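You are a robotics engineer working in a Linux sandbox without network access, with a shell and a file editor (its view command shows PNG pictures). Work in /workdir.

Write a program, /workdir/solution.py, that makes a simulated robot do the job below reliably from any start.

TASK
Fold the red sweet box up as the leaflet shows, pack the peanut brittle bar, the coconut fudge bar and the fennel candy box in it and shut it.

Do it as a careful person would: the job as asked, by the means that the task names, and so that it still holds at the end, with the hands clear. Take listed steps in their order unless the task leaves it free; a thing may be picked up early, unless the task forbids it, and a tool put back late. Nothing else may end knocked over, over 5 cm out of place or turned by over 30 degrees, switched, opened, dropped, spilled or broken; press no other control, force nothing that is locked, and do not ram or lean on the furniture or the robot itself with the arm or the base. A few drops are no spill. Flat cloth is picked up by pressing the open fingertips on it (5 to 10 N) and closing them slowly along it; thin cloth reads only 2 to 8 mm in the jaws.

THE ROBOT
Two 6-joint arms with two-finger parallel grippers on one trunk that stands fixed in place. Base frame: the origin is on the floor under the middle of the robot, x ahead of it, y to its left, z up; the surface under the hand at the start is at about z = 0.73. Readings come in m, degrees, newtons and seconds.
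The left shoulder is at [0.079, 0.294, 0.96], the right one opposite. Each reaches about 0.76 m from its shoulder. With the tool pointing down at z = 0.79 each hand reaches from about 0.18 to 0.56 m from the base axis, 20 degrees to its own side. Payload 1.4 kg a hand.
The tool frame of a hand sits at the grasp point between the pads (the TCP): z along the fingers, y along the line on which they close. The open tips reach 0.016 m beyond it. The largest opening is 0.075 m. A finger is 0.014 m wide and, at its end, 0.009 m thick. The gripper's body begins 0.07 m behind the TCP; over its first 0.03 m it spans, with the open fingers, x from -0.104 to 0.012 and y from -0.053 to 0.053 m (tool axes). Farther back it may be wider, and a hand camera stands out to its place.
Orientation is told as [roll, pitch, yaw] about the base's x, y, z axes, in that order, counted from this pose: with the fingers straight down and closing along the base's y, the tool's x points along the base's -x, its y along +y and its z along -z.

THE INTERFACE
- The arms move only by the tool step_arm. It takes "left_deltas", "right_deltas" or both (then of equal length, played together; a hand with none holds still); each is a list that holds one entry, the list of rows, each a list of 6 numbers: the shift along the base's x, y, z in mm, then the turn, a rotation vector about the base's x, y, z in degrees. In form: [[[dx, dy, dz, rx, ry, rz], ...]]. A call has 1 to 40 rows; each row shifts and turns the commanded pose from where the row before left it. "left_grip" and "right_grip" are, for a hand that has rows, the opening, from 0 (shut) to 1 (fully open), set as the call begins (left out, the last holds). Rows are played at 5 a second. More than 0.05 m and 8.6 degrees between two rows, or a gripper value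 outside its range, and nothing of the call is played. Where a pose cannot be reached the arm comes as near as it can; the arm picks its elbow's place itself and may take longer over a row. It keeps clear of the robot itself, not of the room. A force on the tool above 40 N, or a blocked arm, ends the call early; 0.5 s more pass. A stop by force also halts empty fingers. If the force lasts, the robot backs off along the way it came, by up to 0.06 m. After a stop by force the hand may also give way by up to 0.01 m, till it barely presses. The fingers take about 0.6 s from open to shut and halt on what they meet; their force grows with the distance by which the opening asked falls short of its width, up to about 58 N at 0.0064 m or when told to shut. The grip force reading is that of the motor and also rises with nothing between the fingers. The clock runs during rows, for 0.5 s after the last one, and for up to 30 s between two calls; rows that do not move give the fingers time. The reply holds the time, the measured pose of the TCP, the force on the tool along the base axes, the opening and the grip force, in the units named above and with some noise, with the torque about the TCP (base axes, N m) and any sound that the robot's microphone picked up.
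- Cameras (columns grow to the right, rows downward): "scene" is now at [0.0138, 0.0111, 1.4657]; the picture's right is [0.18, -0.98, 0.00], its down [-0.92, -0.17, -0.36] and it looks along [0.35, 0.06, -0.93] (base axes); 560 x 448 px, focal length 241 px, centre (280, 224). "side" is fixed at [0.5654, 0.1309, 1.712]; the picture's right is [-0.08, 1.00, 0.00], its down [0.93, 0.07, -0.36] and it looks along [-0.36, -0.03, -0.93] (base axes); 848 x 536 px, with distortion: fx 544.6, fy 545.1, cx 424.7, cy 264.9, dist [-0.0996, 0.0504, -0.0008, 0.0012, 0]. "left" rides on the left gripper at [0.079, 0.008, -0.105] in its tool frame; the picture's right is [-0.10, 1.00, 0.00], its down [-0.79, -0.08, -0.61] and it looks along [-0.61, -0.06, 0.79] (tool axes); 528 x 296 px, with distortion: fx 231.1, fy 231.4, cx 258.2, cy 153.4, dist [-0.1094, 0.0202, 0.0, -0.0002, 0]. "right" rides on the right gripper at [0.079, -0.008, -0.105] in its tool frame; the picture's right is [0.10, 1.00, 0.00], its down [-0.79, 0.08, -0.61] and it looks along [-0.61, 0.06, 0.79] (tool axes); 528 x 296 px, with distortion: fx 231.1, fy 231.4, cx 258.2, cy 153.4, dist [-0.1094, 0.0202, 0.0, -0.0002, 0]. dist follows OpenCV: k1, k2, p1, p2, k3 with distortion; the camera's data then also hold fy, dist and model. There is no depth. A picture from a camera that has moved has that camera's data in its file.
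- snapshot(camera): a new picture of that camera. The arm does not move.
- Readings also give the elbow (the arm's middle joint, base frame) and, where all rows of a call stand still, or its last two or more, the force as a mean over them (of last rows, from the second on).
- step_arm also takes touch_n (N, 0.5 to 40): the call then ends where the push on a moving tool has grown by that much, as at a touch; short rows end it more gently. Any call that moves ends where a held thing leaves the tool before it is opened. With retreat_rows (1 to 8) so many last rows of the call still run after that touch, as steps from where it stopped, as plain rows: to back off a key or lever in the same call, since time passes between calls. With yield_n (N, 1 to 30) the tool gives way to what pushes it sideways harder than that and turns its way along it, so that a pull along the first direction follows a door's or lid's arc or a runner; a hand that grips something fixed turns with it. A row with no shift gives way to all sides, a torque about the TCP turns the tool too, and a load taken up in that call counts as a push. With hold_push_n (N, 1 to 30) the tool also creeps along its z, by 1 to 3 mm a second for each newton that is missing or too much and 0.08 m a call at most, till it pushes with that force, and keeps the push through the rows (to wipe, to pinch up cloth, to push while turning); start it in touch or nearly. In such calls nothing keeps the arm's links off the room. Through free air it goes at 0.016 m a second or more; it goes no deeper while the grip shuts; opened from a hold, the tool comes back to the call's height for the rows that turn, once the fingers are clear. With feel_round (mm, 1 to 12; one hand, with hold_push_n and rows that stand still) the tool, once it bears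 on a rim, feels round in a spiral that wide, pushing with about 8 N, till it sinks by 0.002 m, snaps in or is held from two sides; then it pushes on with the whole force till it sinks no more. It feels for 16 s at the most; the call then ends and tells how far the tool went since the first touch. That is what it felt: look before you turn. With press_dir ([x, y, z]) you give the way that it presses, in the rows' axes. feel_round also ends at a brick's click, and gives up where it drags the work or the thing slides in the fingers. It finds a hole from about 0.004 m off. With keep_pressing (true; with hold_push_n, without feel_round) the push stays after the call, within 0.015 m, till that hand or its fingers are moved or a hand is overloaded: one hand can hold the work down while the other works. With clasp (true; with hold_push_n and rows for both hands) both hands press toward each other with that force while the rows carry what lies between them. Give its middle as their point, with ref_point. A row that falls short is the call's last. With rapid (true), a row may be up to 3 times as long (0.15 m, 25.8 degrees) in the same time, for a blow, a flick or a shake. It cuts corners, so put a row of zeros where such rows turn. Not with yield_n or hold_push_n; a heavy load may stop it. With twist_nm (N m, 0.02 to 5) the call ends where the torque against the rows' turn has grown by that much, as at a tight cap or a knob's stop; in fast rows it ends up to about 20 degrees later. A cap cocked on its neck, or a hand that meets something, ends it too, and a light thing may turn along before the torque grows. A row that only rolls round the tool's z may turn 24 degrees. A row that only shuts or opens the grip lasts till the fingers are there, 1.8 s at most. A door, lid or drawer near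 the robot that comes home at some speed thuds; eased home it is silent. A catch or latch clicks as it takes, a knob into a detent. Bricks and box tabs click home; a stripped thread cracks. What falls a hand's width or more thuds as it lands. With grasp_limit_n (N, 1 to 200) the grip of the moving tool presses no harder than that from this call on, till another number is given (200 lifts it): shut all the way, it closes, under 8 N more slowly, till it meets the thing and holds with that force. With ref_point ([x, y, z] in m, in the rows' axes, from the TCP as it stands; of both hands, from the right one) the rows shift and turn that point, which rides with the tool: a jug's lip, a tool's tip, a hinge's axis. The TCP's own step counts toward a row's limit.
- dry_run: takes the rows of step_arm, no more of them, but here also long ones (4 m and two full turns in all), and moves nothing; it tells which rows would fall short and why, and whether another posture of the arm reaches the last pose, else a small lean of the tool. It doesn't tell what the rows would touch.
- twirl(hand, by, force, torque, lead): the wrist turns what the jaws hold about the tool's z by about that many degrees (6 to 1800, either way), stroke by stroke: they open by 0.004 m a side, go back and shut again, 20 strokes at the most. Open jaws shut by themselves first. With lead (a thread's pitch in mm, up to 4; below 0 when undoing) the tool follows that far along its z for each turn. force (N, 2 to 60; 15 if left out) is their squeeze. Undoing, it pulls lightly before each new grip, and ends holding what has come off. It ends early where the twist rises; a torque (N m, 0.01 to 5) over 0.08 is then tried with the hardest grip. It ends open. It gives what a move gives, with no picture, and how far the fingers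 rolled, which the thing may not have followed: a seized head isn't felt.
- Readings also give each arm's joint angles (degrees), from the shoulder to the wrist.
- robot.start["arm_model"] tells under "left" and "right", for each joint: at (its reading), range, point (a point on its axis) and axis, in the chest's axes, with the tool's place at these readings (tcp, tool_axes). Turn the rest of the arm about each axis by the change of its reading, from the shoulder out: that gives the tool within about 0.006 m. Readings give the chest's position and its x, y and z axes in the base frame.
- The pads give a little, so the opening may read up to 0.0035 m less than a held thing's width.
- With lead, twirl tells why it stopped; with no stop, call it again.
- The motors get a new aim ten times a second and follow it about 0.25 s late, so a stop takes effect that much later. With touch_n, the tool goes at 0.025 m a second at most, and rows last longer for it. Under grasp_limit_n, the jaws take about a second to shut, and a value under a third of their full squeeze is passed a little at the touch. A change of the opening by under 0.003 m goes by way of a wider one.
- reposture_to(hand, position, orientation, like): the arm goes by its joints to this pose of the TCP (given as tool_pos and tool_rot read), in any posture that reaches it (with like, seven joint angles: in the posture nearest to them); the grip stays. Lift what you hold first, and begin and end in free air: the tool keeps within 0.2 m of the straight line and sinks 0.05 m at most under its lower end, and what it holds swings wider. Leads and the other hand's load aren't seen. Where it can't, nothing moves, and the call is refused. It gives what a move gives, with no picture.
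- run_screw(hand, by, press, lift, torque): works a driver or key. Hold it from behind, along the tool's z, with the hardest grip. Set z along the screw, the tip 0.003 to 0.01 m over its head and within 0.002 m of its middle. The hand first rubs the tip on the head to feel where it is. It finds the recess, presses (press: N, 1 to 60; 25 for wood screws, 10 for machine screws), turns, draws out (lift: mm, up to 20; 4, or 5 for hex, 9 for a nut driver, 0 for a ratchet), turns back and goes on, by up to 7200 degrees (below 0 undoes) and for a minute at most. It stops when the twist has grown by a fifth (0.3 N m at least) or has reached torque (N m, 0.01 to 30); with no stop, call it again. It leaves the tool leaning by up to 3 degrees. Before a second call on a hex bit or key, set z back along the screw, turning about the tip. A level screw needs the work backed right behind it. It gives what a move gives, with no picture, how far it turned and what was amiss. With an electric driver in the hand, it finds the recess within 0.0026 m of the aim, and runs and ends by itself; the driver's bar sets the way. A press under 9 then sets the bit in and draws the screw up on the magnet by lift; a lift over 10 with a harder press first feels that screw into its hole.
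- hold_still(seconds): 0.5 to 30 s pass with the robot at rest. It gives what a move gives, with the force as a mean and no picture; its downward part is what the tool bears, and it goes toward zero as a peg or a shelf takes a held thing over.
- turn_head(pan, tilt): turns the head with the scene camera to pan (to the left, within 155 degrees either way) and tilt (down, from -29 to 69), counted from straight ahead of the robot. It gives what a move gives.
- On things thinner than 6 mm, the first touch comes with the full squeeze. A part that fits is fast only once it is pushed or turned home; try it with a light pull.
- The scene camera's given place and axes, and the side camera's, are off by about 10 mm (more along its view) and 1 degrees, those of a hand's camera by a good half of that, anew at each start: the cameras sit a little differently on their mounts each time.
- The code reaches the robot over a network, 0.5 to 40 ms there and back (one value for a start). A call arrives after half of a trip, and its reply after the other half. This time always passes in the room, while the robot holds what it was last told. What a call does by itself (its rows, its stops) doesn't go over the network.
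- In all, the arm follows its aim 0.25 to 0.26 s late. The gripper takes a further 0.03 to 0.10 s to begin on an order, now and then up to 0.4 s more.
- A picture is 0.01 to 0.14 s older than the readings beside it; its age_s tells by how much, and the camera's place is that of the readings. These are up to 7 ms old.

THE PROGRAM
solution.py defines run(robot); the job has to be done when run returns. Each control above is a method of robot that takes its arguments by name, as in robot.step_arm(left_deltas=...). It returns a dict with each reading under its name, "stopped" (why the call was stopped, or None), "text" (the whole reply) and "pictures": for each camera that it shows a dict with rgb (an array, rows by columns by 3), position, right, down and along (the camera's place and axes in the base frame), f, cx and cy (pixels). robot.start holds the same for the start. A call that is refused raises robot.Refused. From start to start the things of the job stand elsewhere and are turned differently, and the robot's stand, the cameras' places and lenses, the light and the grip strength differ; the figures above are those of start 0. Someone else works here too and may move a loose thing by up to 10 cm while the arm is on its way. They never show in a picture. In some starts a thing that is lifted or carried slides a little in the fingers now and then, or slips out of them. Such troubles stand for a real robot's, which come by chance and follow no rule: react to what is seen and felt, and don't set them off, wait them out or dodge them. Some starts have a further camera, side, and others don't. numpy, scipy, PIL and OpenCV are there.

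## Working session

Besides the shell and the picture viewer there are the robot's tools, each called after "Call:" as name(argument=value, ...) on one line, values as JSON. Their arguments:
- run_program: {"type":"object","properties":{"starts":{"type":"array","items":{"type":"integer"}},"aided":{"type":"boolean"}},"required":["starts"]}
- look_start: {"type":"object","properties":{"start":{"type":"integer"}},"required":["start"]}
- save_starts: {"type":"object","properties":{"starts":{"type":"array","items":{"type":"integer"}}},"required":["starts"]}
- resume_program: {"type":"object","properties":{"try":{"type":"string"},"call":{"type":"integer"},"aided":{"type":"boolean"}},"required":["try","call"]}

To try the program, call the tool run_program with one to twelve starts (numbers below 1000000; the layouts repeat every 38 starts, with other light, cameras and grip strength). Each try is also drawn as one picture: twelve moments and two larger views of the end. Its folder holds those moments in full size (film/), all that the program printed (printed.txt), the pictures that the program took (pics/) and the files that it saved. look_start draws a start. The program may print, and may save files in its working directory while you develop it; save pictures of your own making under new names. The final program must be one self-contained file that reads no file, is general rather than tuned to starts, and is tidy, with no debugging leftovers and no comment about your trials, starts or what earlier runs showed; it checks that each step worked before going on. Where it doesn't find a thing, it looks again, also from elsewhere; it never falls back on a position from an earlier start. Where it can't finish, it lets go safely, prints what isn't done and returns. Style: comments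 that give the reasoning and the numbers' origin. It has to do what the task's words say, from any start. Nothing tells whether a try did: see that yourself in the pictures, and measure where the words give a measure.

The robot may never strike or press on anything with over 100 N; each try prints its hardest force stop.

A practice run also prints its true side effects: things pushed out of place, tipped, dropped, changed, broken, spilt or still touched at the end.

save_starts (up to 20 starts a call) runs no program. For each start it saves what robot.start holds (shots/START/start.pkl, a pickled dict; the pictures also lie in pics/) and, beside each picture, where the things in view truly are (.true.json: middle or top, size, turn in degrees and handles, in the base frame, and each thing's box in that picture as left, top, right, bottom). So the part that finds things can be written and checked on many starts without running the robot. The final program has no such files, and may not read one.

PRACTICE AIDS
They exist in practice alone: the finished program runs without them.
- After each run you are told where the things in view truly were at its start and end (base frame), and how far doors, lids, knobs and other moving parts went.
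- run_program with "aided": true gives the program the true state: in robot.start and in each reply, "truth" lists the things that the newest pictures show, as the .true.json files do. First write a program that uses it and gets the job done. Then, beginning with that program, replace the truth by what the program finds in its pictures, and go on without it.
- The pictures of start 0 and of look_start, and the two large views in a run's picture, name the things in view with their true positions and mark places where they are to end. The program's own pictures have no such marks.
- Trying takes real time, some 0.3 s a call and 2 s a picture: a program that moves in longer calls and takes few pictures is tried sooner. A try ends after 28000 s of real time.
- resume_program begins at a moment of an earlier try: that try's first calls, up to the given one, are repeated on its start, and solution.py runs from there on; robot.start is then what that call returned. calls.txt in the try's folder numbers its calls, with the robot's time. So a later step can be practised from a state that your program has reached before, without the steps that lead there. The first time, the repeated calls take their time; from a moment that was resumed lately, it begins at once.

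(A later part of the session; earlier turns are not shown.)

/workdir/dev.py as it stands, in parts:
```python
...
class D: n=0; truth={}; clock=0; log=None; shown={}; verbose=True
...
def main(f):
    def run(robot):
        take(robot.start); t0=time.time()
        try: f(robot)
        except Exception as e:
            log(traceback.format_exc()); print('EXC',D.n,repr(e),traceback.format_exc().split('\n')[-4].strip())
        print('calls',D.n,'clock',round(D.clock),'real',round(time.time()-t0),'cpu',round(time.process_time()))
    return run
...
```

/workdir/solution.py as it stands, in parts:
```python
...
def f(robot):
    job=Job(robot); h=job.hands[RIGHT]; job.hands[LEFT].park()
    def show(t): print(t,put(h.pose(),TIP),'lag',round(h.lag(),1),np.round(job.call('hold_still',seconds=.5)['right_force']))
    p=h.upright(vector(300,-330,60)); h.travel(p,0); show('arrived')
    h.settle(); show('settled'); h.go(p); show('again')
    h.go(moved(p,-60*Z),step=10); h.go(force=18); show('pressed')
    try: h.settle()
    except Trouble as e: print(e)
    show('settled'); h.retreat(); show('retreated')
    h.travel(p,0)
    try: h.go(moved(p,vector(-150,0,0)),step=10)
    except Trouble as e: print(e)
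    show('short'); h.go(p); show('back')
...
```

Call:
run_program(starts=[16], aided=true)

```text
start 16: the program ran to its end; ended at 31 s after 25 calls; force stops 0; side effects: none; picture: runs/093_start16/film.png
truly, at the start (base frame, m): red sweet box middle [0.456, 0.156, 0.731], turned -46.0 degrees; peanut brittle bar middle [0.291, 0.381, 0.738], turned -171.0 degrees; red sweet box inside top [0.459, 0.159, 0.733], turned -46.0 degrees; coconut fudge bar middle [0.228, 0.497, 0.738], turned 135.0 degrees; fennel candy box middle [0.454, 0.404, 0.739], turned -91.0 degrees; red sweet box front wall middle [0.39, 0.093, 0.731], turned to 0.0 degrees (shut 90.0, open 0.0); red sweet box left front ear middle [0.31, 0.178, 0.731], turned to -0.0 degrees (shut 90.0, open 0.0); leaflet middle [0.451, 0.634, 0.863], turned -47.0 degrees; red sweet box left inner wall middle [0.319, 0.298, 0.731], turned to 0.0 degrees (shut 90.0, open 0.0); red sweet box right front ear middle [0.472, 0.01, 0.731], turned to -0.0 degrees (shut 90.0, open 0.0); red sweet box left wall top middle [0.344, 0.273, 0.731], turned to 0.0 degrees (shut 90.0, open 0.0); red sweet box left back ear middle [0.44, 0.303, 0.731], turned to 0.0 degrees (shut 90.0, open 0.0); red sweet box left outer wall middle [0.369, 0.247, 0.731], turned to -0.0 degrees (shut 90.0, open 0.0); red sweet box left lid wing middle [0.514, 0.359, 0.731], turned to 0.0 degrees (shut 90.0, open 0.0); red sweet box right outer wall middle [0.543, 0.066, 0.731], turned to -0.0 degrees (shut 90.0, open 0.0); red sweet box right wall top middle [0.568, 0.04, 0.731], turned to 0.0 degrees (shut 90.0, open 0.0)
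truly, at the end (base frame, m): red sweet box middle [0.456, 0.156, 0.731], turned -46.0 degrees; peanut brittle bar middle [0.291, 0.381, 0.738], turned -171.0 degrees; red sweet box inside top [0.459, 0.159, 0.733], turned -46.0 degrees; coconut fudge bar middle [0.228, 0.497, 0.738], turned 135.0 degrees; fennel candy box middle [0.454, 0.404, 0.739], turned -91.0 degrees; red sweet box left inner wall middle [0.319, 0.298, 0.731], turned to 0.0 degrees (shut 90.0, open 0.0); red sweet box left wall top middle [0.344, 0.273, 0.731], turned to 0.0 degrees (shut 90.0, open 0.0); red sweet box left outer wall middle [0.369, 0.247, 0.731], turned to -0.0 degrees (shut 90.0, open 0.0); red sweet box left back ear middle [0.44, 0.303, 0.731], turned to 0.0 degrees (shut 90.0, open 0.0); red sweet box left front ear middle [0.31, 0.178, 0.731], turned to -0.0 degrees (shut 90.0, open 0.0); red sweet box left lid wing middle [0.514, 0.359, 0.731], turned to 0.0 degrees (shut 90.0, open 0.0); red sweet box right front ear middle [0.472, 0.01, 0.731], turned to -0.0 degrees (shut 90.0, open 0.0); leaflet middle [0.451, 0.634, 0.863], turned -47.0 degrees; red sweet box back wall middle [0.522, 0.22, 0.731], turned to -0.0 degrees (shut 90.0, open 0.0); red sweet box front wall middle [0.39, 0.093, 0.731], turned to 0.0 degrees (shut 90.0, open 0.0); red sweet box lid middle [0.587, 0.282, 0.731], turned to -0.0 degrees (shut 90.0, open 0.0)
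truly, parts that move: red sweet box front wall turns from 90 (shut) to 0 (open) degrees: 0 at the start, 0 to 0 on the way, 0 at the end; red sweet box left front ear turns from 90 (shut) to 0 (open) degrees: -0 at the start, -0 to -0 on the way, -0 at the end; red sweet box left inner wall turns from 90 (shut) to 0 (open) degrees: 0 at the start, 0 to 0 on the way, 0 at the end; red sweet box right front ear turns from 90 (shut) to 0 (open) degrees: -0 at the start, -0 to -0 on the way, -0 at the end; red sweet box left wall top turns from 90 (shut) to 0 (open) degrees: 0 at the start, 0 to 0 on the way, 0 at the end; red sweet box left back ear turns from 90 (shut) to 0 (open) degrees: 0 at the start, 0 to 0 on the way, 0 at the end; red sweet box left outer wall turns from 90 (shut) to 0 (open) degrees: -0 at the start, -0 to -0 on the way, -0 at the end; red sweet box left lid wing turns from 90 (shut) to 0 (open) degrees: 0 at the start, 0 to 0 on the way, 0 at the end
arrived [ 299.5 -330.5   57.3] lag 3.3 [0. 1. 1.]
settled [ 298.9 -330.4   57.3] lag 1.1 [0. 0. 2.]
again [ 300.1 -329.9   61.7] lag 2.3 [-0. -2. -2.]
pressed [ 296.4 -328.5  -17.3] lag 17.8 [-0. -0.  1.]
settled [ 295.  -328.8  -17.8] lag 1.1 [-0.  0.  1.]
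retreated [ 298.6 -327.9   48. ] lag 3.2 [ 0.  1. -0.]
the right hand fell short
short [ 213.  -331.1   60.6] lag 1.1 [-0.  0.  0.]
back [ 300.7 -327.3   59.7] lag 2.8 [-4. -1.  0.]
calls 25 clock 31 real 29 cpu 3
```

```bash
cd /workdir; sed -i 's/vector(300,-330,60)/vector(400,-300,60)/; /h.travel(p,0)$/,/show(.back.)/d' solution.py; cat solution.py
```

```text
import sys; sys.path.insert(0,'/workdir')
from dev import *
def f(robot):
    job=Job(robot); h=job.hands[RIGHT]; job.hands[LEFT].park()
    def show(t): print(t,put(h.pose(),TIP),'lag',round(h.lag(),1),np.round(job.call('hold_still',seconds=.5)['right_force']))
    p=h.upright(vector(400,-300,60)); h.travel(p,0); show('arrived')
    h.settle(); show('settled'); h.go(p); show('again')
    h.go(moved(p,-60*Z),step=10); h.go(force=18); show('pressed')
    try: h.settle()
    except Trouble as e: print(e)
    show('settled'); h.retreat(); show('retreated')
run=main(f)
```

Call:
run_program(starts=[0], aided=true)

```text
start 0: the program ran to its end; ended at 20 s after 18 calls; force stops 0; side effects: none; picture: runs/094_start0/film.png
truly, at the start (base frame, m): red sweet box middle [0.247, -0.122, 0.731], turned -100.0 degrees; peanut brittle bar middle [0.206, 0.163, 0.738], turned -84.0 degrees; red sweet box inside top [0.251, -0.122, 0.733], turned -100.0 degrees; coconut fudge bar middle [0.42, 0.113, 0.738], turned -56.0 degrees; fennel candy box middle [0.379, 0.225, 0.739], turned -71.0 degrees; red sweet box left inner wall middle [0.28, 0.073, 0.731], turned to 0.0 degrees (shut 90.0, open 0.0); red sweet box back wall middle [0.338, -0.137, 0.731], turned to -0.0 degrees (shut 90.0, open 0.0); leaflet middle [0.583, 0.267, 0.863], turned -88.0 degrees; red sweet box left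 wall top middle [0.274, 0.038, 0.731], turned to 0.0 degrees (shut 90.0, open 0.0); red sweet box left back ear middle [0.355, -0.022, 0.731], turned to 0.0 degrees (shut 90.0, open 0.0); red sweet box lid middle [0.426, -0.152, 0.731], turned to -0.0 degrees (shut 90.0, open 0.0); red sweet box right back ear middle [0.317, -0.251, 0.731], turned to 0.0 degrees (shut 90.0, open 0.0); red sweet box left outer wall middle [0.268, 0.002, 0.731], turned to -0.0 degrees (shut 90.0, open 0.0); red sweet box right outer wall middle [0.226, -0.246, 0.731], turned to -0.0 degrees (shut 90.0, open 0.0); red sweet box left lid wing middle [0.444, -0.047, 0.731], turned to 0.0 degrees (shut 90.0, open 0.0); red sweet box right lid wing middle [0.409, -0.257, 0.731], turned to 0.0 degrees (shut 90.0, open 0.0)
truly, at the end (base frame, m): red sweet box middle [0.24, -0.104, 0.732], turned -96.0 degrees; peanut brittle bar middle [0.197, 0.18, 0.738], turned -83.0 degrees; red sweet box inside top [0.244, -0.104, 0.733], turned -96.0 degrees; coconut fudge bar middle [0.42, 0.113, 0.738], turned -56.0 degrees; fennel candy box middle [0.379, 0.225, 0.739], turned -71.0 degrees; red sweet box right lid wing middle [0.409, -0.229, 0.732], turned to 0.2 degrees (shut 90.0, open 0.0); red sweet box right back ear middle [0.317, -0.229, 0.732], turned to 0.1 degrees (shut 90.0, open 0.0); red sweet box lid middle [0.421, -0.124, 0.732], turned to 0.0 degrees (shut 90.0, open 0.0); red sweet box right wall top middle [0.222, -0.265, 0.732], turned to 0.0 degrees (shut 90.0, open 0.0); red sweet box right inner wall middle [0.218, -0.3, 0.732], turned to 0.0 degrees (shut 90.0, open 0.0); red sweet box right outer wall middle [0.226, -0.229, 0.732], turned to 0.0 degrees (shut 90.0,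 open 0.0); red sweet box tuck flap middle [0.506, -0.133, 0.732], turned to 0.0 degrees (shut 90.0, open 0.0); red sweet box back wall middle [0.331, -0.114, 0.732], turned to -0.0 degrees (shut 90.0, open 0.0); short lamp stem middle [0.38, -0.535, 0.777], turned -90.0 degrees; pointed lamp finial middle [0.265, -0.535, 0.762], turned -90.0 degrees; red sweet box right front ear middle [0.138, -0.209, 0.732], turned to 0.1 degrees (shut 90.0, open 0.0)
truly, parts that move: red sweet box left inner wall turns from 90 (shut) to 0 (open) degrees: 0 at the start, 0 to 0 on the way, 0 at the end; red sweet box back wall turns from 90 (shut) to 0 (open) degrees: -0 at the start, -0 to -0 on the way, -0 at the end; red sweet box left wall top turns from 90 (shut) to 0 (open) degrees: 0 at the start, 0 to 0 on the way, 0 at the end; red sweet box left back ear turns from 90 (shut) to 0 (open) degrees: 0 at the start, 0 to 0 on the way, 0 at the end; red sweet box lid turns from 90 (shut) to 0 (open) degrees: -0 at the start, -0 to -0 on the way, 0 at the end; red sweet box right back ear turns from 90 (shut) to 0 (open) degrees: 0 at the start, 0 to 0.1 on the way, 0.1 at the end; red sweet box left outer wall turns from 90 (shut) to 0 (open) degrees: -0 at the start, -0 to -0 on the way, -0 at the end; red sweet box right outer wall turns from 90 (shut) to 0 (open) degrees: -0 at the start, -0 to -0 on the way, 0 at the end
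arrived [ 399.9 -299.6   58.8] lag 1.9 [-0. -0.  1.]
settled [ 399.2 -301.2   59.1] lag 1.2 [-0.  0. -1.]
again [ 400.6 -299.9   61.7] lag 2.0 [-4. -1. -0.]
pressed [ 400.7 -300.4   -1.1] lag 1.5 [ 1. -0. 21.]
settled [ 399.1 -300.2    0.4] lag 4.5 [-0.  0.  2.]
retreated [ 400.2 -300.1   60.2] lag 2.1 [ 0.  1. -2.]
calls 18 clock 20 real 22 cpu 2
```

```bash
cd /workdir; cat > solution.py <<'E'
import sys; sys.path.insert(0,'/workdir')
from dev import *
D.most=7; D.until=2700
run=main(whole)
E
cp -r src src_095
```

```text
(no output)
```

Call:
run_program(starts=[3,6,14,0,1,4,7,8,10,11,22,34], aided=true)

```text
start 3: the program ran to its end; ended at 1708 s after 894 calls; force stops 0; side effects: none; picture: runs/095_start3/film.png
truly, at the start (base frame, m): red sweet box middle [0.414, -0.085, 0.731], turned -94.0 degrees; peanut brittle bar middle [0.222, 0.152, 0.738], turned 72.0 degrees; red sweet box inside top [0.418, -0.085, 0.733], turned -94.0 degrees; coconut fudge bar middle [0.377, 0.342, 0.738], turned -89.0 degrees; fennel candy box middle [0.375, 0.215, 0.739], turned -135.0 degrees; red sweet box front wall middle [0.323, -0.079, 0.731], turned to 0.0 degrees (shut 90.0, open 0.0); red sweet box right front ear middle [0.316, -0.195, 0.731], turned to -0.0 degrees (shut 90.0, open 0.0); red sweet box left front ear middle [0.332, 0.037, 0.731], turned to -0.0 degrees (shut 90.0, open 0.0); red sweet box right outer wall middle [0.405, -0.211, 0.731], turned to -0.0 degrees (shut 90.0, open 0.0); red sweet box left outer wall middle [0.422, 0.041, 0.731], turned to -0.0 degrees (shut 90.0, open 0.0); red sweet box right wall top middle [0.403, -0.246, 0.731], turned to 0.0 degrees (shut 90.0, open 0.0); red sweet box back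 wall middle [0.505, -0.091, 0.731], turned to -0.0 degrees (shut 90.0, open 0.0); red sweet box left wall top middle [0.425, 0.077, 0.731], turned to 0.0 degrees (shut 90.0, open 0.0); red sweet box right inner wall middle [0.4, -0.282, 0.731], turned to 0.0 degrees (shut 90.0, open 0.0); red sweet box right back ear middle [0.496, -0.207, 0.731], turned to 0.0 degrees (shut 90.0, open 0.0); red sweet box left back ear middle [0.512, 0.025, 0.731], turned to 0.0 degrees (shut 90.0, open 0.0)
truly, at the end (base frame, m): red sweet box middle [0.405, 0.001, 0.731], turned -90.0 degrees; peanut brittle bar middle [0.22, 0.089, 0.738], turned 76.0 degrees; red sweet box inside top [0.409, 0.001, 0.733], turned -90.0 degrees; coconut fudge bar middle [0.377, 0.342, 0.738], turned -89.0 degrees; fennel candy box middle [0.348, 0.482, 0.739], turned -178.0 degrees; red sweet box tuck flap middle [0.472, 0.001, 0.94], turned to -0.0 degrees (shut 90.0, open 0.0); red sweet box right lid wing middle [0.469, -0.105, 0.854], turned to -1.2 degrees (shut 90.0, open 0.0); red sweet box lid middle [0.469, 0.001, 0.854], turned to -0.6 degrees (shut 90.0, open 0.0); red sweet box right wall top middle [0.405, -0.089, 0.797], turned to 82.4 degrees (shut 90.0, open 0.0); red sweet box right inner wall middle [0.405, -0.085, 0.765], turned to 96.9 degrees (shut 90.0, open 0.0); red sweet box right front ear middle [0.373, -0.089, 0.763], turned to 89.5 degrees (shut 90.0, open 0.0); red sweet box right outer wall middle [0.405, -0.092, 0.764], turned to 89.6 degrees (shut 90.0, open 0.0); red sweet box front wall middle [0.346, 0.001, 0.764], turned to 89.9 degrees (shut 90.0, open 0.0); red sweet box left lid wing middle [0.469, 0.108, 0.854], turned to -0.2 degrees (shut 90.0, open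 0.0); red sweet box back wall middle [0.465, 0.001, 0.764], turned to 88.3 degrees (shut 90.0, open 0.0); red sweet box left wall top middle [0.405, 0.092, 0.797], turned to 82.0 degrees (shut 90.0, open 0.0)
truly, parts that move: red sweet box front wall turns from 90 (shut) to 0 (open) degrees: 0 at the start, 0 to 152.3 on the way, 89.9 at the end; red sweet box right front ear turns from 90 (shut) to 0 (open) degrees: -0 at the start, -43.6 to 150.9 on the way, 89.5 at the end; red sweet box left front ear turns from 90 (shut) to 0 (open) degrees: -0 at the start, -43.6 to 150.8 on the way, 89.5 at the end; red sweet box right outer wall turns from 90 (shut) to 0 (open) degrees: -0 at the start, -0.3 to 90.4 on the way, 89.6 at the end; red sweet box left outer wall turns from 90 (shut) to 0 (open) degrees: -0 at the start, -0.1 to 90.4 on the way, 89.6 at the end; red sweet box right wall top turns from 90 (shut) to 0 (open) degrees: 0 at the start, -2.6 to 99.2 on the way, 82.4 at the end; red sweet box back wall turns from 90 (shut) to 0 (open) degrees: -0 at the start, -0.1 to 148 on the way, 88.3 at the end; red sweet box left wall top turns from 90 (shut) to 0 (open) degrees: 0 at the start, -0.8 to 97.7 on the way, 82 at the end
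survey():1 front():7 back():3 ear(1,back):1 ear(1,front):1 ear(-1,back):3 ear(-1,front):1 side(-1):5 side(1):6 troubles 5
EXC 894 Enough('tries pack(peanutbrittlebar)') if n[0]>D.tries.get(name.split('(')[0],3): raise Enough('tries '+name)
calls 894 clock 1708 real 3149 cpu 318

start 6: the program ran to its end; ended at 1694 s after 901 calls; force stops 0; side effects: none; picture: runs/095_start6/film.png
truly, at the start (base frame, m): red sweet box middle [0.402, -0.125, 0.731], turned -92.0 degrees; peanut brittle bar middle [0.309, 0.16, 0.738], turned -101.0 degrees; red sweet box inside top [0.406, -0.125, 0.733], turned -92.0 degrees; coconut fudge bar middle [0.414, 0.204, 0.738], turned -159.0 degrees; fennel candy box middle [0.538, 0.208, 0.739], turned 126.0 degrees; red sweet box front wall middle [0.311, -0.121, 0.731], turned to 0.0 degrees (shut 90.0, open 0.0); red sweet box left inner wall middle [0.41, 0.072, 0.731], turned to 0.0 degrees (shut 90.0, open 0.0); red sweet box right front ear middle [0.308, -0.237, 0.731], turned to -0.0 degrees (shut 90.0, open 0.0); red sweet box left wall top middle [0.408, 0.037, 0.731], turned to 0.0 degrees (shut 90.0, open 0.0); red sweet box left front ear middle [0.316, -0.005, 0.731], turned to -0.0 degrees (shut 90.0, open 0.0); red sweet box left outer wall middle [0.407, 0.001, 0.731], turned to -0.0 degrees (shut 90.0, open 0.0); red sweet box right outer wall middle [0.398, -0.251, 0.731], turned to -0.0 degrees (shut 90.0, open 0.0); red sweet box right wall top middle [0.396, -0.286, 0.731], turned to 0.0 degrees (shut 90.0, open 0.0); red sweet box back wall middle [0.494, -0.128, 0.731], turned to -0.0 degrees (shut 90.0, open 0.0); red sweet box right inner wall middle [0.395, -0.322, 0.731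], turned to 0.0 degrees (shut 90.0, open 0.0); red sweet box right back ear middle [0.488, -0.244, 0.731], turned to 0.0 degrees (shut 90.0, open 0.0)
truly, at the end (base frame, m): red sweet box middle [0.413, -0.013, 0.731], turned -103.0 degrees; peanut brittle bar middle [0.399, -0.007, 0.741], turned -103.0 degrees; red sweet box inside top [0.417, -0.014, 0.733], turned -103.0 degrees; coconut fudge bar middle [0.401, -0.014, 0.757], turned -106.0 degrees; fennel candy box middle [0.402, -0.012, 0.775], turned 75.0 degrees; red sweet box right wall top middle [0.392, -0.101, 0.797], turned to 81.7 degrees (shut 90.0, open 0.0); red sweet box right outer wall middle [0.391, -0.104, 0.764], turned to 89.6 degrees (shut 90.0, open 0.0); red sweet box right lid wing middle [0.397, -0.089, 0.77], turned to 100.6 degrees (shut 90.0, open 0.0); red sweet box right inner wall middle [0.393, -0.097, 0.765], turned to 97.6 degrees (shut 90.0, open 0.0); red sweet box right back ear middle [0.424, -0.108, 0.763], turned to 89.5 degrees (shut 90.0, open 0.0); red sweet box right front ear middle [0.36, -0.093, 0.763], turned to 89.5 degrees (shut 90.0, open 0.0); red sweet box lid middle [0.414, -0.013, 0.794], turned to 92.2 degrees (shut 90.0, open 0.0); red sweet box back wall middle [0.47, -0.027, 0.764], turned to 90.1 degrees (shut 90.0, open 0.0); red sweet box tuck flap middle [0.359, 0.0, 0.763], turned to 87.3 degrees (shut 90.0, open 0.0); red sweet box front wall middle [0.355, 0.001, 0.764], turned to 89.6 degrees (shut 90.0, open 0.0); red sweet box left lid wing middle [0.433, 0.062, 0.77], turned to 100.7 degrees (shut 90.0, open 0.0)
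truly, parts that move: red sweet box front wall turns from 90 (shut) to 0 (open) degrees: 0 at the start, 0 to 154.6 on the way, 89.6 at the end; red sweet box left inner wall turns from 90 (shut) to 0 (open) degrees: 0 at the start, -0.1 to 110.2 on the way, 97.4 at the end; red sweet box right front ear turns from 90 (shut) to 0 (open) degrees: -0 at the start, -52.2 to 152 on the way, 89.5 at the end; red sweet box left wall top turns from 90 (shut) to 0 (open) degrees: 0 at the start, -1.4 to 98.5 on the way, 81.9 at the end; red sweet box left front ear turns from 90 (shut) to 0 (open) degrees: -0 at the start, -52.2 to 149.7 on the way, 89.5 at the end; red sweet box left outer wall turns from 90 (shut) to 0 (open) degrees: -0 at the start, -0.1 to 90.4 on the way, 89.6 at the end; red sweet box right outer wall turns from 90 (shut) to 0 (open) degrees: -0 at the start, -0.2 to 90.4 on the way, 89.6 at the end; red sweet box right wall top turns from 90 (shut) to 0 (open) degrees: 0 at the start, -1.1 to 99.2 on the way, 81.7 at the end
survey():1 front():6 back():3 ear(1,back):1 ear(1,front):1 ear(-1,back):1 ear(-1,front):1 side(-1):4 side(1):5 pack(peanutbri:1 pack(coconutfu:1 pack(fennelcan:1 wing(1):1 wing(-1):1 flap():1 shut_lid():2 troubles 0
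calls 901 clock 1694 real 3287 cpu 275

start 14: the program ran to its end; ended at 1743 s after 929 calls; force stops 2, the hardest at 40 N; side effects: none; picture: runs/095_start14/film.png
truly, at the start (base frame, m): red sweet box middle [0.41, -0.115, 0.731], turned -84.0 degrees; peanut brittle bar middle [0.358, 0.211, 0.738], turned 171.0 degrees; red sweet box inside top [0.414, -0.115, 0.733], turned -84.0 degrees; coconut fudge bar middle [0.449, 0.366, 0.738], turned 180.0 degrees; fennel candy box middle [0.485, 0.216, 0.739], turned 179.0 degrees; red sweet box left front ear middle [0.308, -0.009, 0.731], turned to -0.0 degrees (shut 90.0, open 0.0); red sweet box front wall middle [0.319, -0.125, 0.731], turned to 0.0 degrees (shut 90.0, open 0.0); red sweet box left outer wall middle [0.397, 0.01, 0.731], turned to -0.0 degrees (shut 90.0, open 0.0); red sweet box left wall top middle [0.393, 0.046, 0.731], turned to 0.0 degrees (shut 90.0, open 0.0); red sweet box right front ear middle [0.333, -0.24, 0.731], turned to -0.0 degrees (shut 90.0, open 0.0); red sweet box left inner wall middle [0.39, 0.081, 0.731], turned to 0.0 degrees (shut 90.0, open 0.0); red sweet box left back ear middle [0.488, 0.01, 0.731], turned to 0.0 degrees (shut 90.0, open 0.0); red sweet box right outer wall middle [0.423, -0.24, 0.731], turned to -0.0 degrees (shut 90.0, open 0.0); red sweet box back wall middle [0.501, -0.106, 0.731], turned to -0.0 degrees (shut 90.0, open 0.0); red sweet box right wall top middle [0.427, -0.276, 0.731], turned to 0.0 degrees (shut 90.0, open 0.0); red sweet box right back ear middle [0.512, -0.221, 0.731], turned to 0.0 degrees (shut 90.0, open 0.0)
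truly, at the end (base frame, m): red sweet box middle [0.371, 0.002, 0.731], turned -101.0 degrees; peanut brittle bar middle [0.364, 0.002, 0.741], turned 78.0 degrees; red sweet box inside top [0.375, 0.001, 0.733], turned -101.0 degrees; coconut fudge bar middle [0.364, 0.002, 0.757], turned 79.0 degrees; fennel candy box middle [0.363, -0.005, 0.775], turned 79.0 degrees; red sweet box right wall top middle [0.353, -0.087, 0.797], turned to 83.4 degrees (shut 90.0, open 0.0); red sweet box right front ear middle [0.321, -0.08, 0.763], turned to 89.5 degrees (shut 90.0, open 0.0); red sweet box right lid wing middle [0.357, -0.074, 0.771], turned to 102.7 degrees (shut 90.0, open 0.0); red sweet box right inner wall middle [0.354, -0.083, 0.765], turned to 95.9 degrees (shut 90.0, open 0.0); red sweet box right outer wall middle [0.352, -0.09, 0.764], turned to 89.6 degrees (shut 90.0, open 0.0); red sweet box lid middle [0.372, 0.001, 0.794], turned to 91.6 degrees (shut 90.0, open 0.0); red sweet box right back ear middle [0.385, -0.093, 0.762], turned to 89.5 degrees (shut 90.0, open 0.0); red sweet box front wall middle [0.313, 0.013, 0.764], turned to 89.6 degrees (shut 90.0, open 0.0); red sweet box tuck flap middle [0.316, 0.013, 0.763], turned to 87.9 degrees (shut 90.0, open 0.0); red sweet box back wall middle [0.428, -0.01, 0.764], turned to 90.7 degrees (shut 90.0, open 0.0); red sweet box left wall top middle [0.389, 0.09, 0.797], turned to 83.3 degrees (shut 90.0, open 0.0)
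truly, parts that move: red sweet box left front ear turns from 90 (shut) to 0 (open) degrees: -0 at the start, -39.2 to 150.7 on the way, 89.5 at the end; red sweet box front wall turns from 90 (shut) to 0 (open) degrees: 0 at the start, 0 to 151.2 on the way, 89.6 at the end; red sweet box left outer wall turns from 90 (shut) to 0 (open) degrees: -0 at the start, -0.1 to 90.4 on the way, 89.6 at the end; red sweet box left wall top turns from 90 (shut) to 0 (open) degrees: 0 at the start, -1 to 98.6 on the way, 83.3 at the end; red sweet box right front ear turns from 90 (shut) to 0 (open) degrees: -0 at the start, -39.2 to 150.3 on the way, 89.5 at the end; red sweet box left inner wall turns from 90 (shut) to 0 (open) degrees: 0 at the start, -1.1 to 110.7 on the way, 96 at the end; red sweet box left back ear turns from 90 (shut) to 0 (open) degrees: 0 at the start, -28.4 to 161.5 on the way, 89.5 at the end; red sweet box right outer wall turns from 90 (shut) to 0 (open) degrees: -0 at the start, -0.1 to 90.4 on the way, 89.6 at the end
survey():1 front():6 back():3 ear(1,back):1 ear(1,front):1 ear(-1,back):1 ear(-1,front):1 side(-1):4 side(1):4 pack(peanutbri:1 pack(coconutfu:1 pack(fennelcan:2 wing(1):2 wing(-1):1 flap():1 shut_lid():1 troubles 2
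calls 929 clock 1743 real 3134 cpu 321

start 0: the program ran to its end; ended at 375 s after 259 calls; force stops 0; side effects: none; picture: runs/095_start0/film.png
truly, at the start (base frame, m): red sweet box middle [0.247, -0.122, 0.731], turned -100.0 degrees; peanut brittle bar middle [0.206, 0.163, 0.738], turned -84.0 degrees; red sweet box inside top [0.251, -0.122, 0.733], turned -100.0 degrees; coconut fudge bar middle [0.42, 0.113, 0.738], turned -56.0 degrees; fennel candy box middle [0.379, 0.225, 0.739], turned -71.0 degrees; red sweet box left inner wall middle [0.28, 0.073, 0.731], turned to 0.0 degrees (shut 90.0, open 0.0); red sweet box back wall middle [0.338, -0.137, 0.731], turned to -0.0 degrees (shut 90.0, open 0.0); leaflet middle [0.583, 0.267, 0.863], turned -88.0 degrees; red sweet box left wall top middle [0.274, 0.038, 0.731], turned to 0.0 degrees (shut 90.0, open 0.0); red sweet box left back ear middle [0.355, -0.022, 0.731], turned to 0.0 degrees (shut 90.0, open 0.0); red sweet box lid middle [0.426, -0.152, 0.731], turned to -0.0 degrees (shut 90.0, open 0.0); red sweet box right back ear middle [0.317, -0.251, 0.731], turned to 0.0 degrees (shut 90.0, open 0.0); red sweet box left outer wall middle [0.268, 0.002, 0.731], turned to -0.0 degrees (shut 90.0, open 0.0); red sweet box right outer wall middle [0.226, -0.246, 0.731], turned to -0.0 degrees (shut 90.0, open 0.0); red sweet box left lid wing middle [0.444, -0.047, 0.731], turned to 0.0 degrees (shut 90.0, open 0.0); red sweet box right lid wing middle [0.409, -0.257, 0.731], turned to 0.0 degrees (shut 90.0, open 0.0)
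truly, at the end (base frame, m): red sweet box middle [0.425, -0.198, 0.732], turned -150.0 degrees; peanut brittle bar middle [0.206, 0.163, 0.738], turned -84.0 degrees; red sweet box inside top [0.427, -0.202, 0.733], turned -150.0 degrees; coconut fudge bar middle [0.418, 0.11, 0.738], turned -57.0 degrees; fennel candy box middle [0.379, 0.225, 0.739], turned -71.0 degrees; red sweet box right back ear middle [0.37, -0.335, 0.732], turned to 0.1 degrees (shut 90.0, open 0.0); red sweet box right inner wall middle [0.255, -0.298, 0.732], turned to 0.0 degrees (shut 90.0, open 0.0); red sweet box right wall top middle [0.285, -0.28, 0.732], turned to 0.0 degrees (shut 90.0, open 0.0); red sweet box right outer wall middle [0.316, -0.262, 0.732], turned to 0.0 degrees (shut 90.0, open 0.0); red sweet box right lid wing middle [0.425, -0.409, 0.732], turned to 0.1 degrees (shut 90.0, open 0.0); pointed lamp finial middle [0.265, -0.535, 0.762], turned -90.0 degrees; short lamp stem middle [0.38, -0.535, 0.777], turned -90.0 degrees; red sweet box back wall middle [0.471, -0.278, 0.732], turned to -0.0 degrees (shut 90.0, open 0.0); red sweet box right front ear middle [0.281, -0.183, 0.747], turned to 0.0 degrees (shut 90.0, open 0.0); red sweet box lid middle [0.516, -0.355, 0.732], turned to 0.0 degrees (shut 90.0, open 0.0); red sweet box tuck flap middle [0.56, -0.43, 0.732], turned to 0.0 degrees (shut 90.0, open 0.0)
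truly, parts that move: red sweet box left inner wall turns from 90 (shut) to 0 (open) degrees: 0 at the start, 0 to 0 on the way, 0 at the end; red sweet box back wall turns from 90 (shut) to 0 (open) degrees: -0 at the start, -0 to -0 on the way, -0 at the end; red sweet box left wall top turns from 90 (shut) to 0 (open) degrees: 0 at the start, 0 to 0 on the way, -0 at the end; red sweet box left back ear turns from 90 (shut) to 0 (open) degrees: 0 at the start, 0 to 0 on the way, 0 at the end; red sweet box lid turns from 90 (shut) to 0 (open) degrees: -0 at the start, -0 to -0 on the way, 0 at the end; red sweet box right back ear turns from 90 (shut) to 0 (open) degrees: 0 at the start, 0 to 0.2 on the way, 0.1 at the end; red sweet box left outer wall turns from 90 (shut) to 0 (open) degrees: -0 at the start, -0 to -0 on the way, -0 at the end; red sweet box right outer wall turns from 90 (shut) to 0 (open) degrees: -0 at the start, -0 to 0.2 on the way, 0 at the end
survey():1 troubles 3
EXC 259 Enough('tries fold_front()') if n[0]>D.tries.get(name.split('(')[0],3): raise Enough('tries '+name)
calls 259 clock 375 real 565 cpu 54

start 1: the program ran to its end; ended at 2119 s after 927 calls; force stops 1, the hardest at 40 N; side effects: sweet box front is still touched; picture: runs/095_start1/film.png
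truly, at the start (base frame, m): red sweet box middle [0.456, -0.069, 0.731], turned -76.0 degrees; peanut brittle bar middle [0.261, 0.199, 0.738], turned -105.0 degrees; red sweet box inside top [0.46, -0.068, 0.733], turned -76.0 degrees; coconut fudge bar middle [0.339, 0.389, 0.738], turned -101.0 degrees; fennel candy box middle [0.439, 0.285, 0.739], turned -140.0 degrees; red sweet box left front ear middle [0.34, 0.021, 0.731], turned to -0.0 degrees (shut 90.0, open 0.0); red sweet box front wall middle [0.368, -0.092, 0.731], turned to 0.0 degrees (shut 90.0, open 0.0); red sweet box left outer wall middle [0.425, 0.053, 0.731], turned to -0.0 degrees (shut 90.0, open 0.0); red sweet box left wall top middle [0.416, 0.087, 0.731], turned to 0.0 degrees (shut 90.0, open 0.0); red sweet box left inner wall middle [0.407, 0.122, 0.731], turned to 0.0 degrees (shut 90.0, open 0.0); red sweet box right front ear middle [0.397, -0.204, 0.731], turned to -0.0 degrees (shut 90.0, open 0.0); red sweet box left back ear middle [0.515, 0.065, 0.731], turned to 0.0 degrees (shut 90.0, open 0.0); red sweet box back wall middle [0.545, -0.047, 0.731], turned to -0.0 degrees (shut 90.0, open 0.0); red sweet box right outer wall middle [0.487, -0.192, 0.731], turned to -0.0 degrees (shut 90.0, open 0.0); red sweet box right wall top middle [0.496, -0.226, 0.731], turned to 0.0 degrees (shut 90.0, open 0.0); red sweet box right back ear middle [0.572, -0.16, 0.731], turned to 0.0 degrees (shut 90.0, open 0.0)
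truly, at the end (base frame, m): red sweet box middle [0.381, 0.033, 0.732], turned -89.0 degrees; peanut brittle bar middle [0.454, 0.476, 0.738], turned -59.0 degrees; red sweet box inside top [0.385, 0.033, 0.733], turned -89.0 degrees; coconut fudge bar middle [0.341, 0.39, 0.738], turned -101.0 degrees; fennel candy box middle [0.433, 0.282, 0.739], turned -141.0 degrees; red sweet box left front ear middle [0.348, 0.123, 0.762], turned to 89.5 degrees (shut 90.0, open 0.0); red sweet box front wall middle [0.323, 0.033, 0.764], turned to 90.6 degrees (shut 90.0, open 0.0); red sweet box left wall top middle [0.38, 0.124, 0.797], turned to 83.9 degrees (shut 90.0, open 0.0); red sweet box left inner wall middle [0.38, 0.12, 0.765], turned to 95.4 degrees (shut 90.0, open 0.0); red sweet box left outer wall middle [0.38, 0.127, 0.764], turned to 89.6 degrees (shut 90.0, open 0.0); red sweet box left back ear middle [0.416, 0.124, 0.765], turned to 89.7 degrees (shut 90.0, open 0.0); red sweet box back wall middle [0.444, 0.034, 0.764], turned to 83.8 degrees (shut 90.0, open 0.0); red sweet box right front ear middle [0.35, -0.058, 0.762], turned to 87.5 degrees (shut 90.0, open 0.0); red sweet box left lid wing middle [0.461, 0.141, 0.852], turned to 0.1 degrees (shut 90.0, open 0.0); red sweet box lid middle [0.462, 0.035, 0.852], turned to -8.5 degrees (shut 90.0, open 0.0); red sweet box right back ear middle [0.419, -0.056, 0.765], turned to 90.1 degrees (shut 90.0, open 0.0)
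truly, parts that move: red sweet box left front ear turns from 90 (shut) to 0 (open) degrees: -0 at the start, -49.1 to 150.8 on the way, 89.5 at the end; red sweet box front wall turns from 90 (shut) to 0 (open) degrees: 0 at the start, 0 to 153.7 on the way, 90.6 at the end; red sweet box left outer wall turns from 90 (shut) to 0 (open) degrees: -0 at the start, -0.1 to 90.4 on the way, 89.6 at the end; red sweet box left wall top turns from 90 (shut) to 0 (open) degrees: 0 at the start, -1.4 to 98.8 on the way, 83.9 at the end; red sweet box left inner wall turns from 90 (shut) to 0 (open) degrees: 0 at the start, -0.1 to 110.8 on the way, 95.4 at the end; red sweet box right front ear turns from 90 (shut) to 0 (open) degrees: -0 at the start, -49.1 to 151.5 on the way, 87.5 at the end; red sweet box left back ear turns from 90 (shut) to 0 (open) degrees: 0 at the start, -27.8 to 160.9 on the way, 89.7 at the end; red sweet box back wall turns from 90 (shut) to 0 (open) degrees: -0 at the start, -0.1 to 148.9 on the way, 83.8 at the end
survey():1 front():9 back():6 ear(1,back):1 ear(1,front):1 ear(-1,back):1 ear(-1,front):1 side(-1):4 troubles 8
EXC 927 Enough('troubles') if D.troubles>D.most: raise Enough('troubles')
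calls 927 clock 2119 real 5338 cpu 780

start 4: the program ran to its end; ended at 1763 s after 888 calls; force stops 0; side effects: none; picture: runs/095_start4/film.png
truly, at the start (base frame, m): red sweet box middle [0.403, -0.138, 0.731], turned -89.0 degrees; peanut brittle bar middle [0.308, 0.374, 0.738], turned -29.0 degrees; red sweet box inside top [0.407, -0.138, 0.733], turned -89.0 degrees; coconut fudge bar middle [0.289, 0.129, 0.738], turned -121.0 degrees; fennel candy box middle [0.478, 0.231, 0.739], turned 145.0 degrees; red sweet box left inner wall middle [0.401, 0.059, 0.731], turned to 0.0 degrees (shut 90.0, open 0.0); red sweet box front wall middle [0.312, -0.139, 0.731], turned to 0.0 degrees (shut 90.0, open 0.0); red sweet box left wall top middle [0.401, 0.024, 0.731], turned to 0.0 degrees (shut 90.0, open 0.0); red sweet box left front ear middle [0.312, -0.023, 0.731], turned to -0.0 degrees (shut 90.0, open 0.0); red sweet box right front ear middle [0.314, -0.255, 0.731], turned to -0.0 degrees (shut 90.0, open 0.0); red sweet box left outer wall middle [0.402, -0.012, 0.731], turned to -0.0 degrees (shut 90.0, open 0.0); red sweet box right outer wall middle [0.404, -0.264, 0.731], turned to -0.0 degrees (shut 90.0, open 0.0); red sweet box back wall middle [0.495, -0.137, 0.731], turned to -0.0 degrees (shut 90.0, open 0.0); red sweet box right wall top middle [0.405, -0.3, 0.731], turned to 0.0 degrees (shut 90.0, open 0.0); red sweet box left back ear middle [0.492, -0.021, 0.731], turned to 0.0 degrees (shut 90.0, open 0.0); leaflet middle [0.653, 0.242, 0.863], turned -88.0 degrees
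truly, at the end (base frame, m): red sweet box middle [0.396, -0.013, 0.731], turned -97.0 degrees; peanut brittle bar middle [0.386, -0.015, 0.741], turned -100.0 degrees; red sweet box inside top [0.4, -0.014, 0.733], turned -97.0 degrees; coconut fudge bar middle [0.386, -0.013, 0.757], turned -98.0 degrees; fennel candy box middle [0.387, -0.013, 0.775], turned 82.0 degrees; red sweet box tuck flap middle [0.359, -0.009, 0.884], turned to 67.1 degrees (shut 90.0, open 0.0); red sweet box left lid wing middle [0.41, 0.063, 0.83], turned to 101.3 degrees (shut 90.0, open 0.0); red sweet box lid middle [0.42, -0.016, 0.844], turned to 33.9 degrees (shut 90.0, open 0.0); red sweet box right lid wing middle [0.392, -0.091, 0.83], turned to 100.7 degrees (shut 90.0, open 0.0); red sweet box left wall top middle [0.406, 0.076, 0.797], turned to 81.2 degrees (shut 90.0, open 0.0); red sweet box front wall middle [0.337, -0.006, 0.764], turned to 90.2 degrees (shut 90.0, open 0.0); red sweet box left front ear middle [0.374, 0.08, 0.763], turned to 89.5 degrees (shut 90.0, open 0.0); red sweet box right wall top middle [0.385, -0.103, 0.797], turned to 81.0 degrees (shut 90.0, open 0.0); red sweet box left inner wall middle [0.406, 0.072, 0.766], turned to 98.1 degrees (shut 90.0, open 0.0); red sweet box left outer wall middle [0.407, 0.08, 0.764], turned to 89.6 degrees (shut 90.0, open 0.0); red sweet box right front ear middle [0.353, -0.099, 0.763], turned to 89.5 degrees (shut 90.0, open 0.0)
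truly, parts that move: red sweet box left inner wall turns from 90 (shut) to 0 (open) degrees: 0 at the start, -3.4 to 110.9 on the way, 98.1 at the end; red sweet box front wall turns from 90 (shut) to 0 (open) degrees: 0 at the start, 0 to 150.7 on the way, 90.2 at the end; red sweet box left wall top turns from 90 (shut) to 0 (open) degrees: 0 at the start, -1.2 to 101 on the way, 81.2 at the end; red sweet box left front ear turns from 90 (shut) to 0 (open) degrees: -0 at the start, -37.2 to 151.5 on the way, 89.5 at the end; red sweet box right front ear turns from 90 (shut) to 0 (open) degrees: -0 at the start, -37.2 to 151.2 on the way, 89.5 at the end; red sweet box left outer wall turns from 90 (shut) to 0 (open) degrees: -0 at the start, -0.1 to 90.4 on the way, 89.6 at the end; red sweet box right outer wall turns from 90 (shut) to 0 (open) degrees: -0 at the start, -0.1 to 90.4 on the way, 89.6 at the end; red sweet box back wall turns from 90 (shut) to 0 (open) degrees: -0 at the start, -0.1 to 147.7 on the way, 91.1 at the end
survey():1 front():5 back():3 ear(1,back):1 ear(1,front):1 ear(-1,back):2 ear(-1,front):1 side(-1):4 side(1):5 pack(peanutbri:1 pack(coconutfu:1 pack(fennelcan:1 wing(1):1 wing(-1):1 flap():1 shut_lid():1 troubles 1
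calls 887 clock 1763 real 3766 cpu 425

start 7: the program ran to its end; ended at 643 s after 332 calls; force stops 0; side effects: none; picture: runs/095_start7/film.png
truly, at the start (base frame, m): red sweet box middle [0.343, -0.135, 0.731], turned -91.0 degrees; peanut brittle bar middle [0.203, 0.191, 0.738], turned -147.0 degrees; red sweet box inside top [0.347, -0.136, 0.733], turned -91.0 degrees; coconut fudge bar middle [0.346, 0.244, 0.738], turned 168.0 degrees; fennel candy box middle [0.417, 0.146, 0.739], turned 170.0 degrees; red sweet box front wall middle [0.252, -0.133, 0.731], turned to 0.0 degrees (shut 90.0, open 0.0); red sweet box left outer wall middle [0.346, -0.01, 0.731], turned to -0.0 degrees (shut 90.0, open 0.0); red sweet box left front ear middle [0.256, -0.017, 0.731], turned to -0.0 degrees (shut 90.0, open 0.0); red sweet box back wall middle [0.435, -0.138, 0.731], turned to -0.0 degrees (shut 90.0, open 0.0); red sweet box left wall top middle [0.347, 0.026, 0.731], turned to 0.0 degrees (shut 90.0, open 0.0); red sweet box left back ear middle [0.436, -0.021, 0.731], turned to 0.0 degrees (shut 90.0, open 0.0); red sweet box right front ear middle [0.25, -0.25, 0.731], turned to -0.0 degrees (shut 90.0, open 0.0); red sweet box right outer wall middle [0.34, -0.261, 0.731], turned to -0.0 degrees (shut 90.0, open 0.0); red sweet box left inner wall middle [0.348, 0.062, 0.731], turned to 0.0 degrees (shut 90.0, open 0.0); red sweet box right back ear middle [0.431, -0.254, 0.731], turned to 0.0 degrees (shut 90.0, open 0.0); red sweet box right wall top middle [0.339, -0.297, 0.731], turned to 0.0 degrees (shut 90.0, open 0.0)
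truly, at the end (base frame, m): red sweet box middle [0.272, -0.129, 0.732], turned -85.0 degrees; peanut brittle bar middle [0.203, 0.191, 0.738], turned -147.0 degrees; red sweet box inside top [0.276, -0.128, 0.733], turned -85.0 degrees; coconut fudge bar middle [0.346, 0.244, 0.738], turned 168.0 degrees; fennel candy box middle [0.417, 0.146, 0.739], turned 170.0 degrees; red sweet box tuck flap middle [0.392, -0.118, 0.931], turned to 0.0 degrees (shut 90.0, open 0.0); red sweet box lid middle [0.367, -0.12, 0.849], turned to -0.0 degrees (shut 90.0, open 0.0); red sweet box right lid wing middle [0.377, -0.226, 0.849], turned to -1.1 degrees (shut 90.0, open 0.0); red sweet box left lid wing middle [0.358, -0.015, 0.849], turned to 0.3 degrees (shut 90.0, open 0.0); red sweet box back wall middle [0.341, -0.123, 0.763], turned to 72.9 degrees (shut 90.0, open 0.0); red sweet box front wall middle [0.214, -0.134, 0.764], turned to 91.1 degrees (shut 90.0, open 0.0); red sweet box right back ear middle [0.351, -0.238, 0.761], turned to -2.4 degrees (shut 90.0, open 0.0); red sweet box left back ear middle [0.33, -0.007, 0.761], turned to -0.4 degrees (shut 90.0, open 0.0); red sweet box right front ear middle [0.212, -0.248, 0.763], turned to -26.6 degrees (shut 90.0, open 0.0); red sweet box left front ear middle [0.197, -0.02, 0.763], turned to -15.9 degrees (shut 90.0, open 0.0); red sweet box right outer wall middle [0.283, -0.254, 0.732], turned to -0.0 degrees (shut 90.0, open 0.0)
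truly, parts that move: red sweet box front wall turns from 90 (shut) to 0 (open) degrees: 0 at the start, 0 to 154.3 on the way, 91.1 at the end; red sweet box left outer wall turns from 90 (shut) to 0 (open) degrees: -0 at the start, -0.1 to 0.4 on the way, 0 at the end; red sweet box left front ear turns from 90 (shut) to 0 (open) degrees: -0 at the start, -51.2 to -0 on the way, -15.9 at the end; red sweet box back wall turns from 90 (shut) to 0 (open) degrees: -0 at the start, -0.1 to 143.6 on the way, 72.9 at the end; red sweet box left wall top turns from 90 (shut) to 0 (open) degrees: 0 at the start, -0.1 to 0.1 on the way, 0.1 at the end; red sweet box left back ear turns from 90 (shut) to 0 (open) degrees: 0 at the start, -0.4 to 0.3 on the way, -0.4 at the end; red sweet box right front ear turns from 90 (shut) to 0 (open) degrees: -0 at the start, -51.2 to -0 on the way, -26.6 at the end; red sweet box right outer wall turns from 90 (shut) to 0 (open) degrees: -0 at the start, -0.6 to 2.3 on the way, -0 at the end
survey():1 front():6 troubles 5
EXC 332 Enough('tries fold_back()') if n[0]>D.tries.get(name.split('(')[0],3): raise Enough('tries '+name)
calls 332 clock 643 real 1112 cpu 155

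start 8: the program ran to its end; ended at 1935 s after 1003 calls; force stops 0; side effects: none; picture: runs/095_start8/film.png
truly, at the start (base frame, m): red sweet box middle [0.321, -0.199, 0.731], turned -71.0 degrees; peanut brittle bar middle [0.262, 0.305, 0.738], turned -120.0 degrees; red sweet box inside top [0.324, -0.198, 0.733], turned -71.0 degrees; coconut fudge bar middle [0.265, 0.11, 0.738], turned -81.0 degrees; fennel candy box middle [0.393, 0.089, 0.739], turned -32.0 degrees; red sweet box back wall middle [0.407, -0.169, 0.731], turned to -0.0 degrees (shut 90.0, open 0.0); red sweet box front wall middle [0.234, -0.229, 0.731], turned to 0.0 degrees (shut 90.0, open 0.0); red sweet box right outer wall middle [0.362, -0.318, 0.731], turned to -0.0 degrees (shut 90.0, open 0.0); red sweet box right back ear middle [0.444, -0.279, 0.731], turned to 0.0 degrees (shut 90.0, open 0.0); red sweet box left outer wall middle [0.279, -0.08, 0.731], turned to -0.0 degrees (shut 90.0, open 0.0); red sweet box right front ear middle [0.274, -0.338, 0.731], turned to -0.0 degrees (shut 90.0, open 0.0); red sweet box left back ear middle [0.367, -0.059, 0.731], turned to 0.0 degrees (shut 90.0, open 0.0); red sweet box right wall top middle [0.374, -0.352, 0.731], turned to 0.0 degrees (shut 90.0, open 0.0); red sweet box left inner wall middle [0.256, -0.013, 0.731], turned to 0.0 degrees (shut 90.0, open 0.0); leaflet middle [0.632, 0.225, 0.863], turned -93.0 degrees; red sweet box left front ear middle [0.197, -0.119, 0.731], turned to -0.0 degrees (shut 90.0, open 0.0)
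truly, at the end (base frame, m): red sweet box middle [0.337, -0.057, 0.731], turned -99.0 degrees; peanut brittle bar middle [0.327, -0.046, 0.741], turned 84.0 degrees; red sweet box inside top [0.341, -0.058, 0.733], turned -99.0 degrees; coconut fudge bar middle [0.328, -0.055, 0.757], turned -98.0 degrees; fennel candy box middle [0.33, -0.048, 0.775], turned -97.0 degrees; red sweet box right wall top middle [0.323, -0.146, 0.797], turned to 81.7 degrees (shut 90.0, open 0.0); red sweet box lid middle [0.337, -0.057, 0.794], turned to 91.1 degrees (shut 90.0, open 0.0); red sweet box right front ear middle [0.29, -0.141, 0.763], turned to 89.5 degrees (shut 90.0, open 0.0); red sweet box right lid wing middle [0.326, -0.134, 0.77], turned to 100.5 degrees (shut 90.0, open 0.0); red sweet box right inner wall middle [0.323, -0.142, 0.766], turned to 97.6 degrees (shut 90.0, open 0.0); red sweet box right outer wall middle [0.322, -0.149, 0.764], turned to 89.6 degrees (shut 90.0, open 0.0); red sweet box front wall middle [0.278, -0.048, 0.764], turned to 89.1 degrees (shut 90.0, open 0.0); red sweet box tuck flap middle [0.281, -0.048, 0.763], turned to 88.5 degrees (shut 90.0, open 0.0); red sweet box right back ear middle [0.354, -0.151, 0.762], turned to 89.5 degrees (shut 90.0, open 0.0); red sweet box left wall top middle [0.352, 0.032, 0.797], turned to 80.8 degrees (shut 90.0, open 0.0); red sweet box back wall middle [0.395, -0.066, 0.764], turned to 91.2 degrees (shut 90.0, open 0.0)
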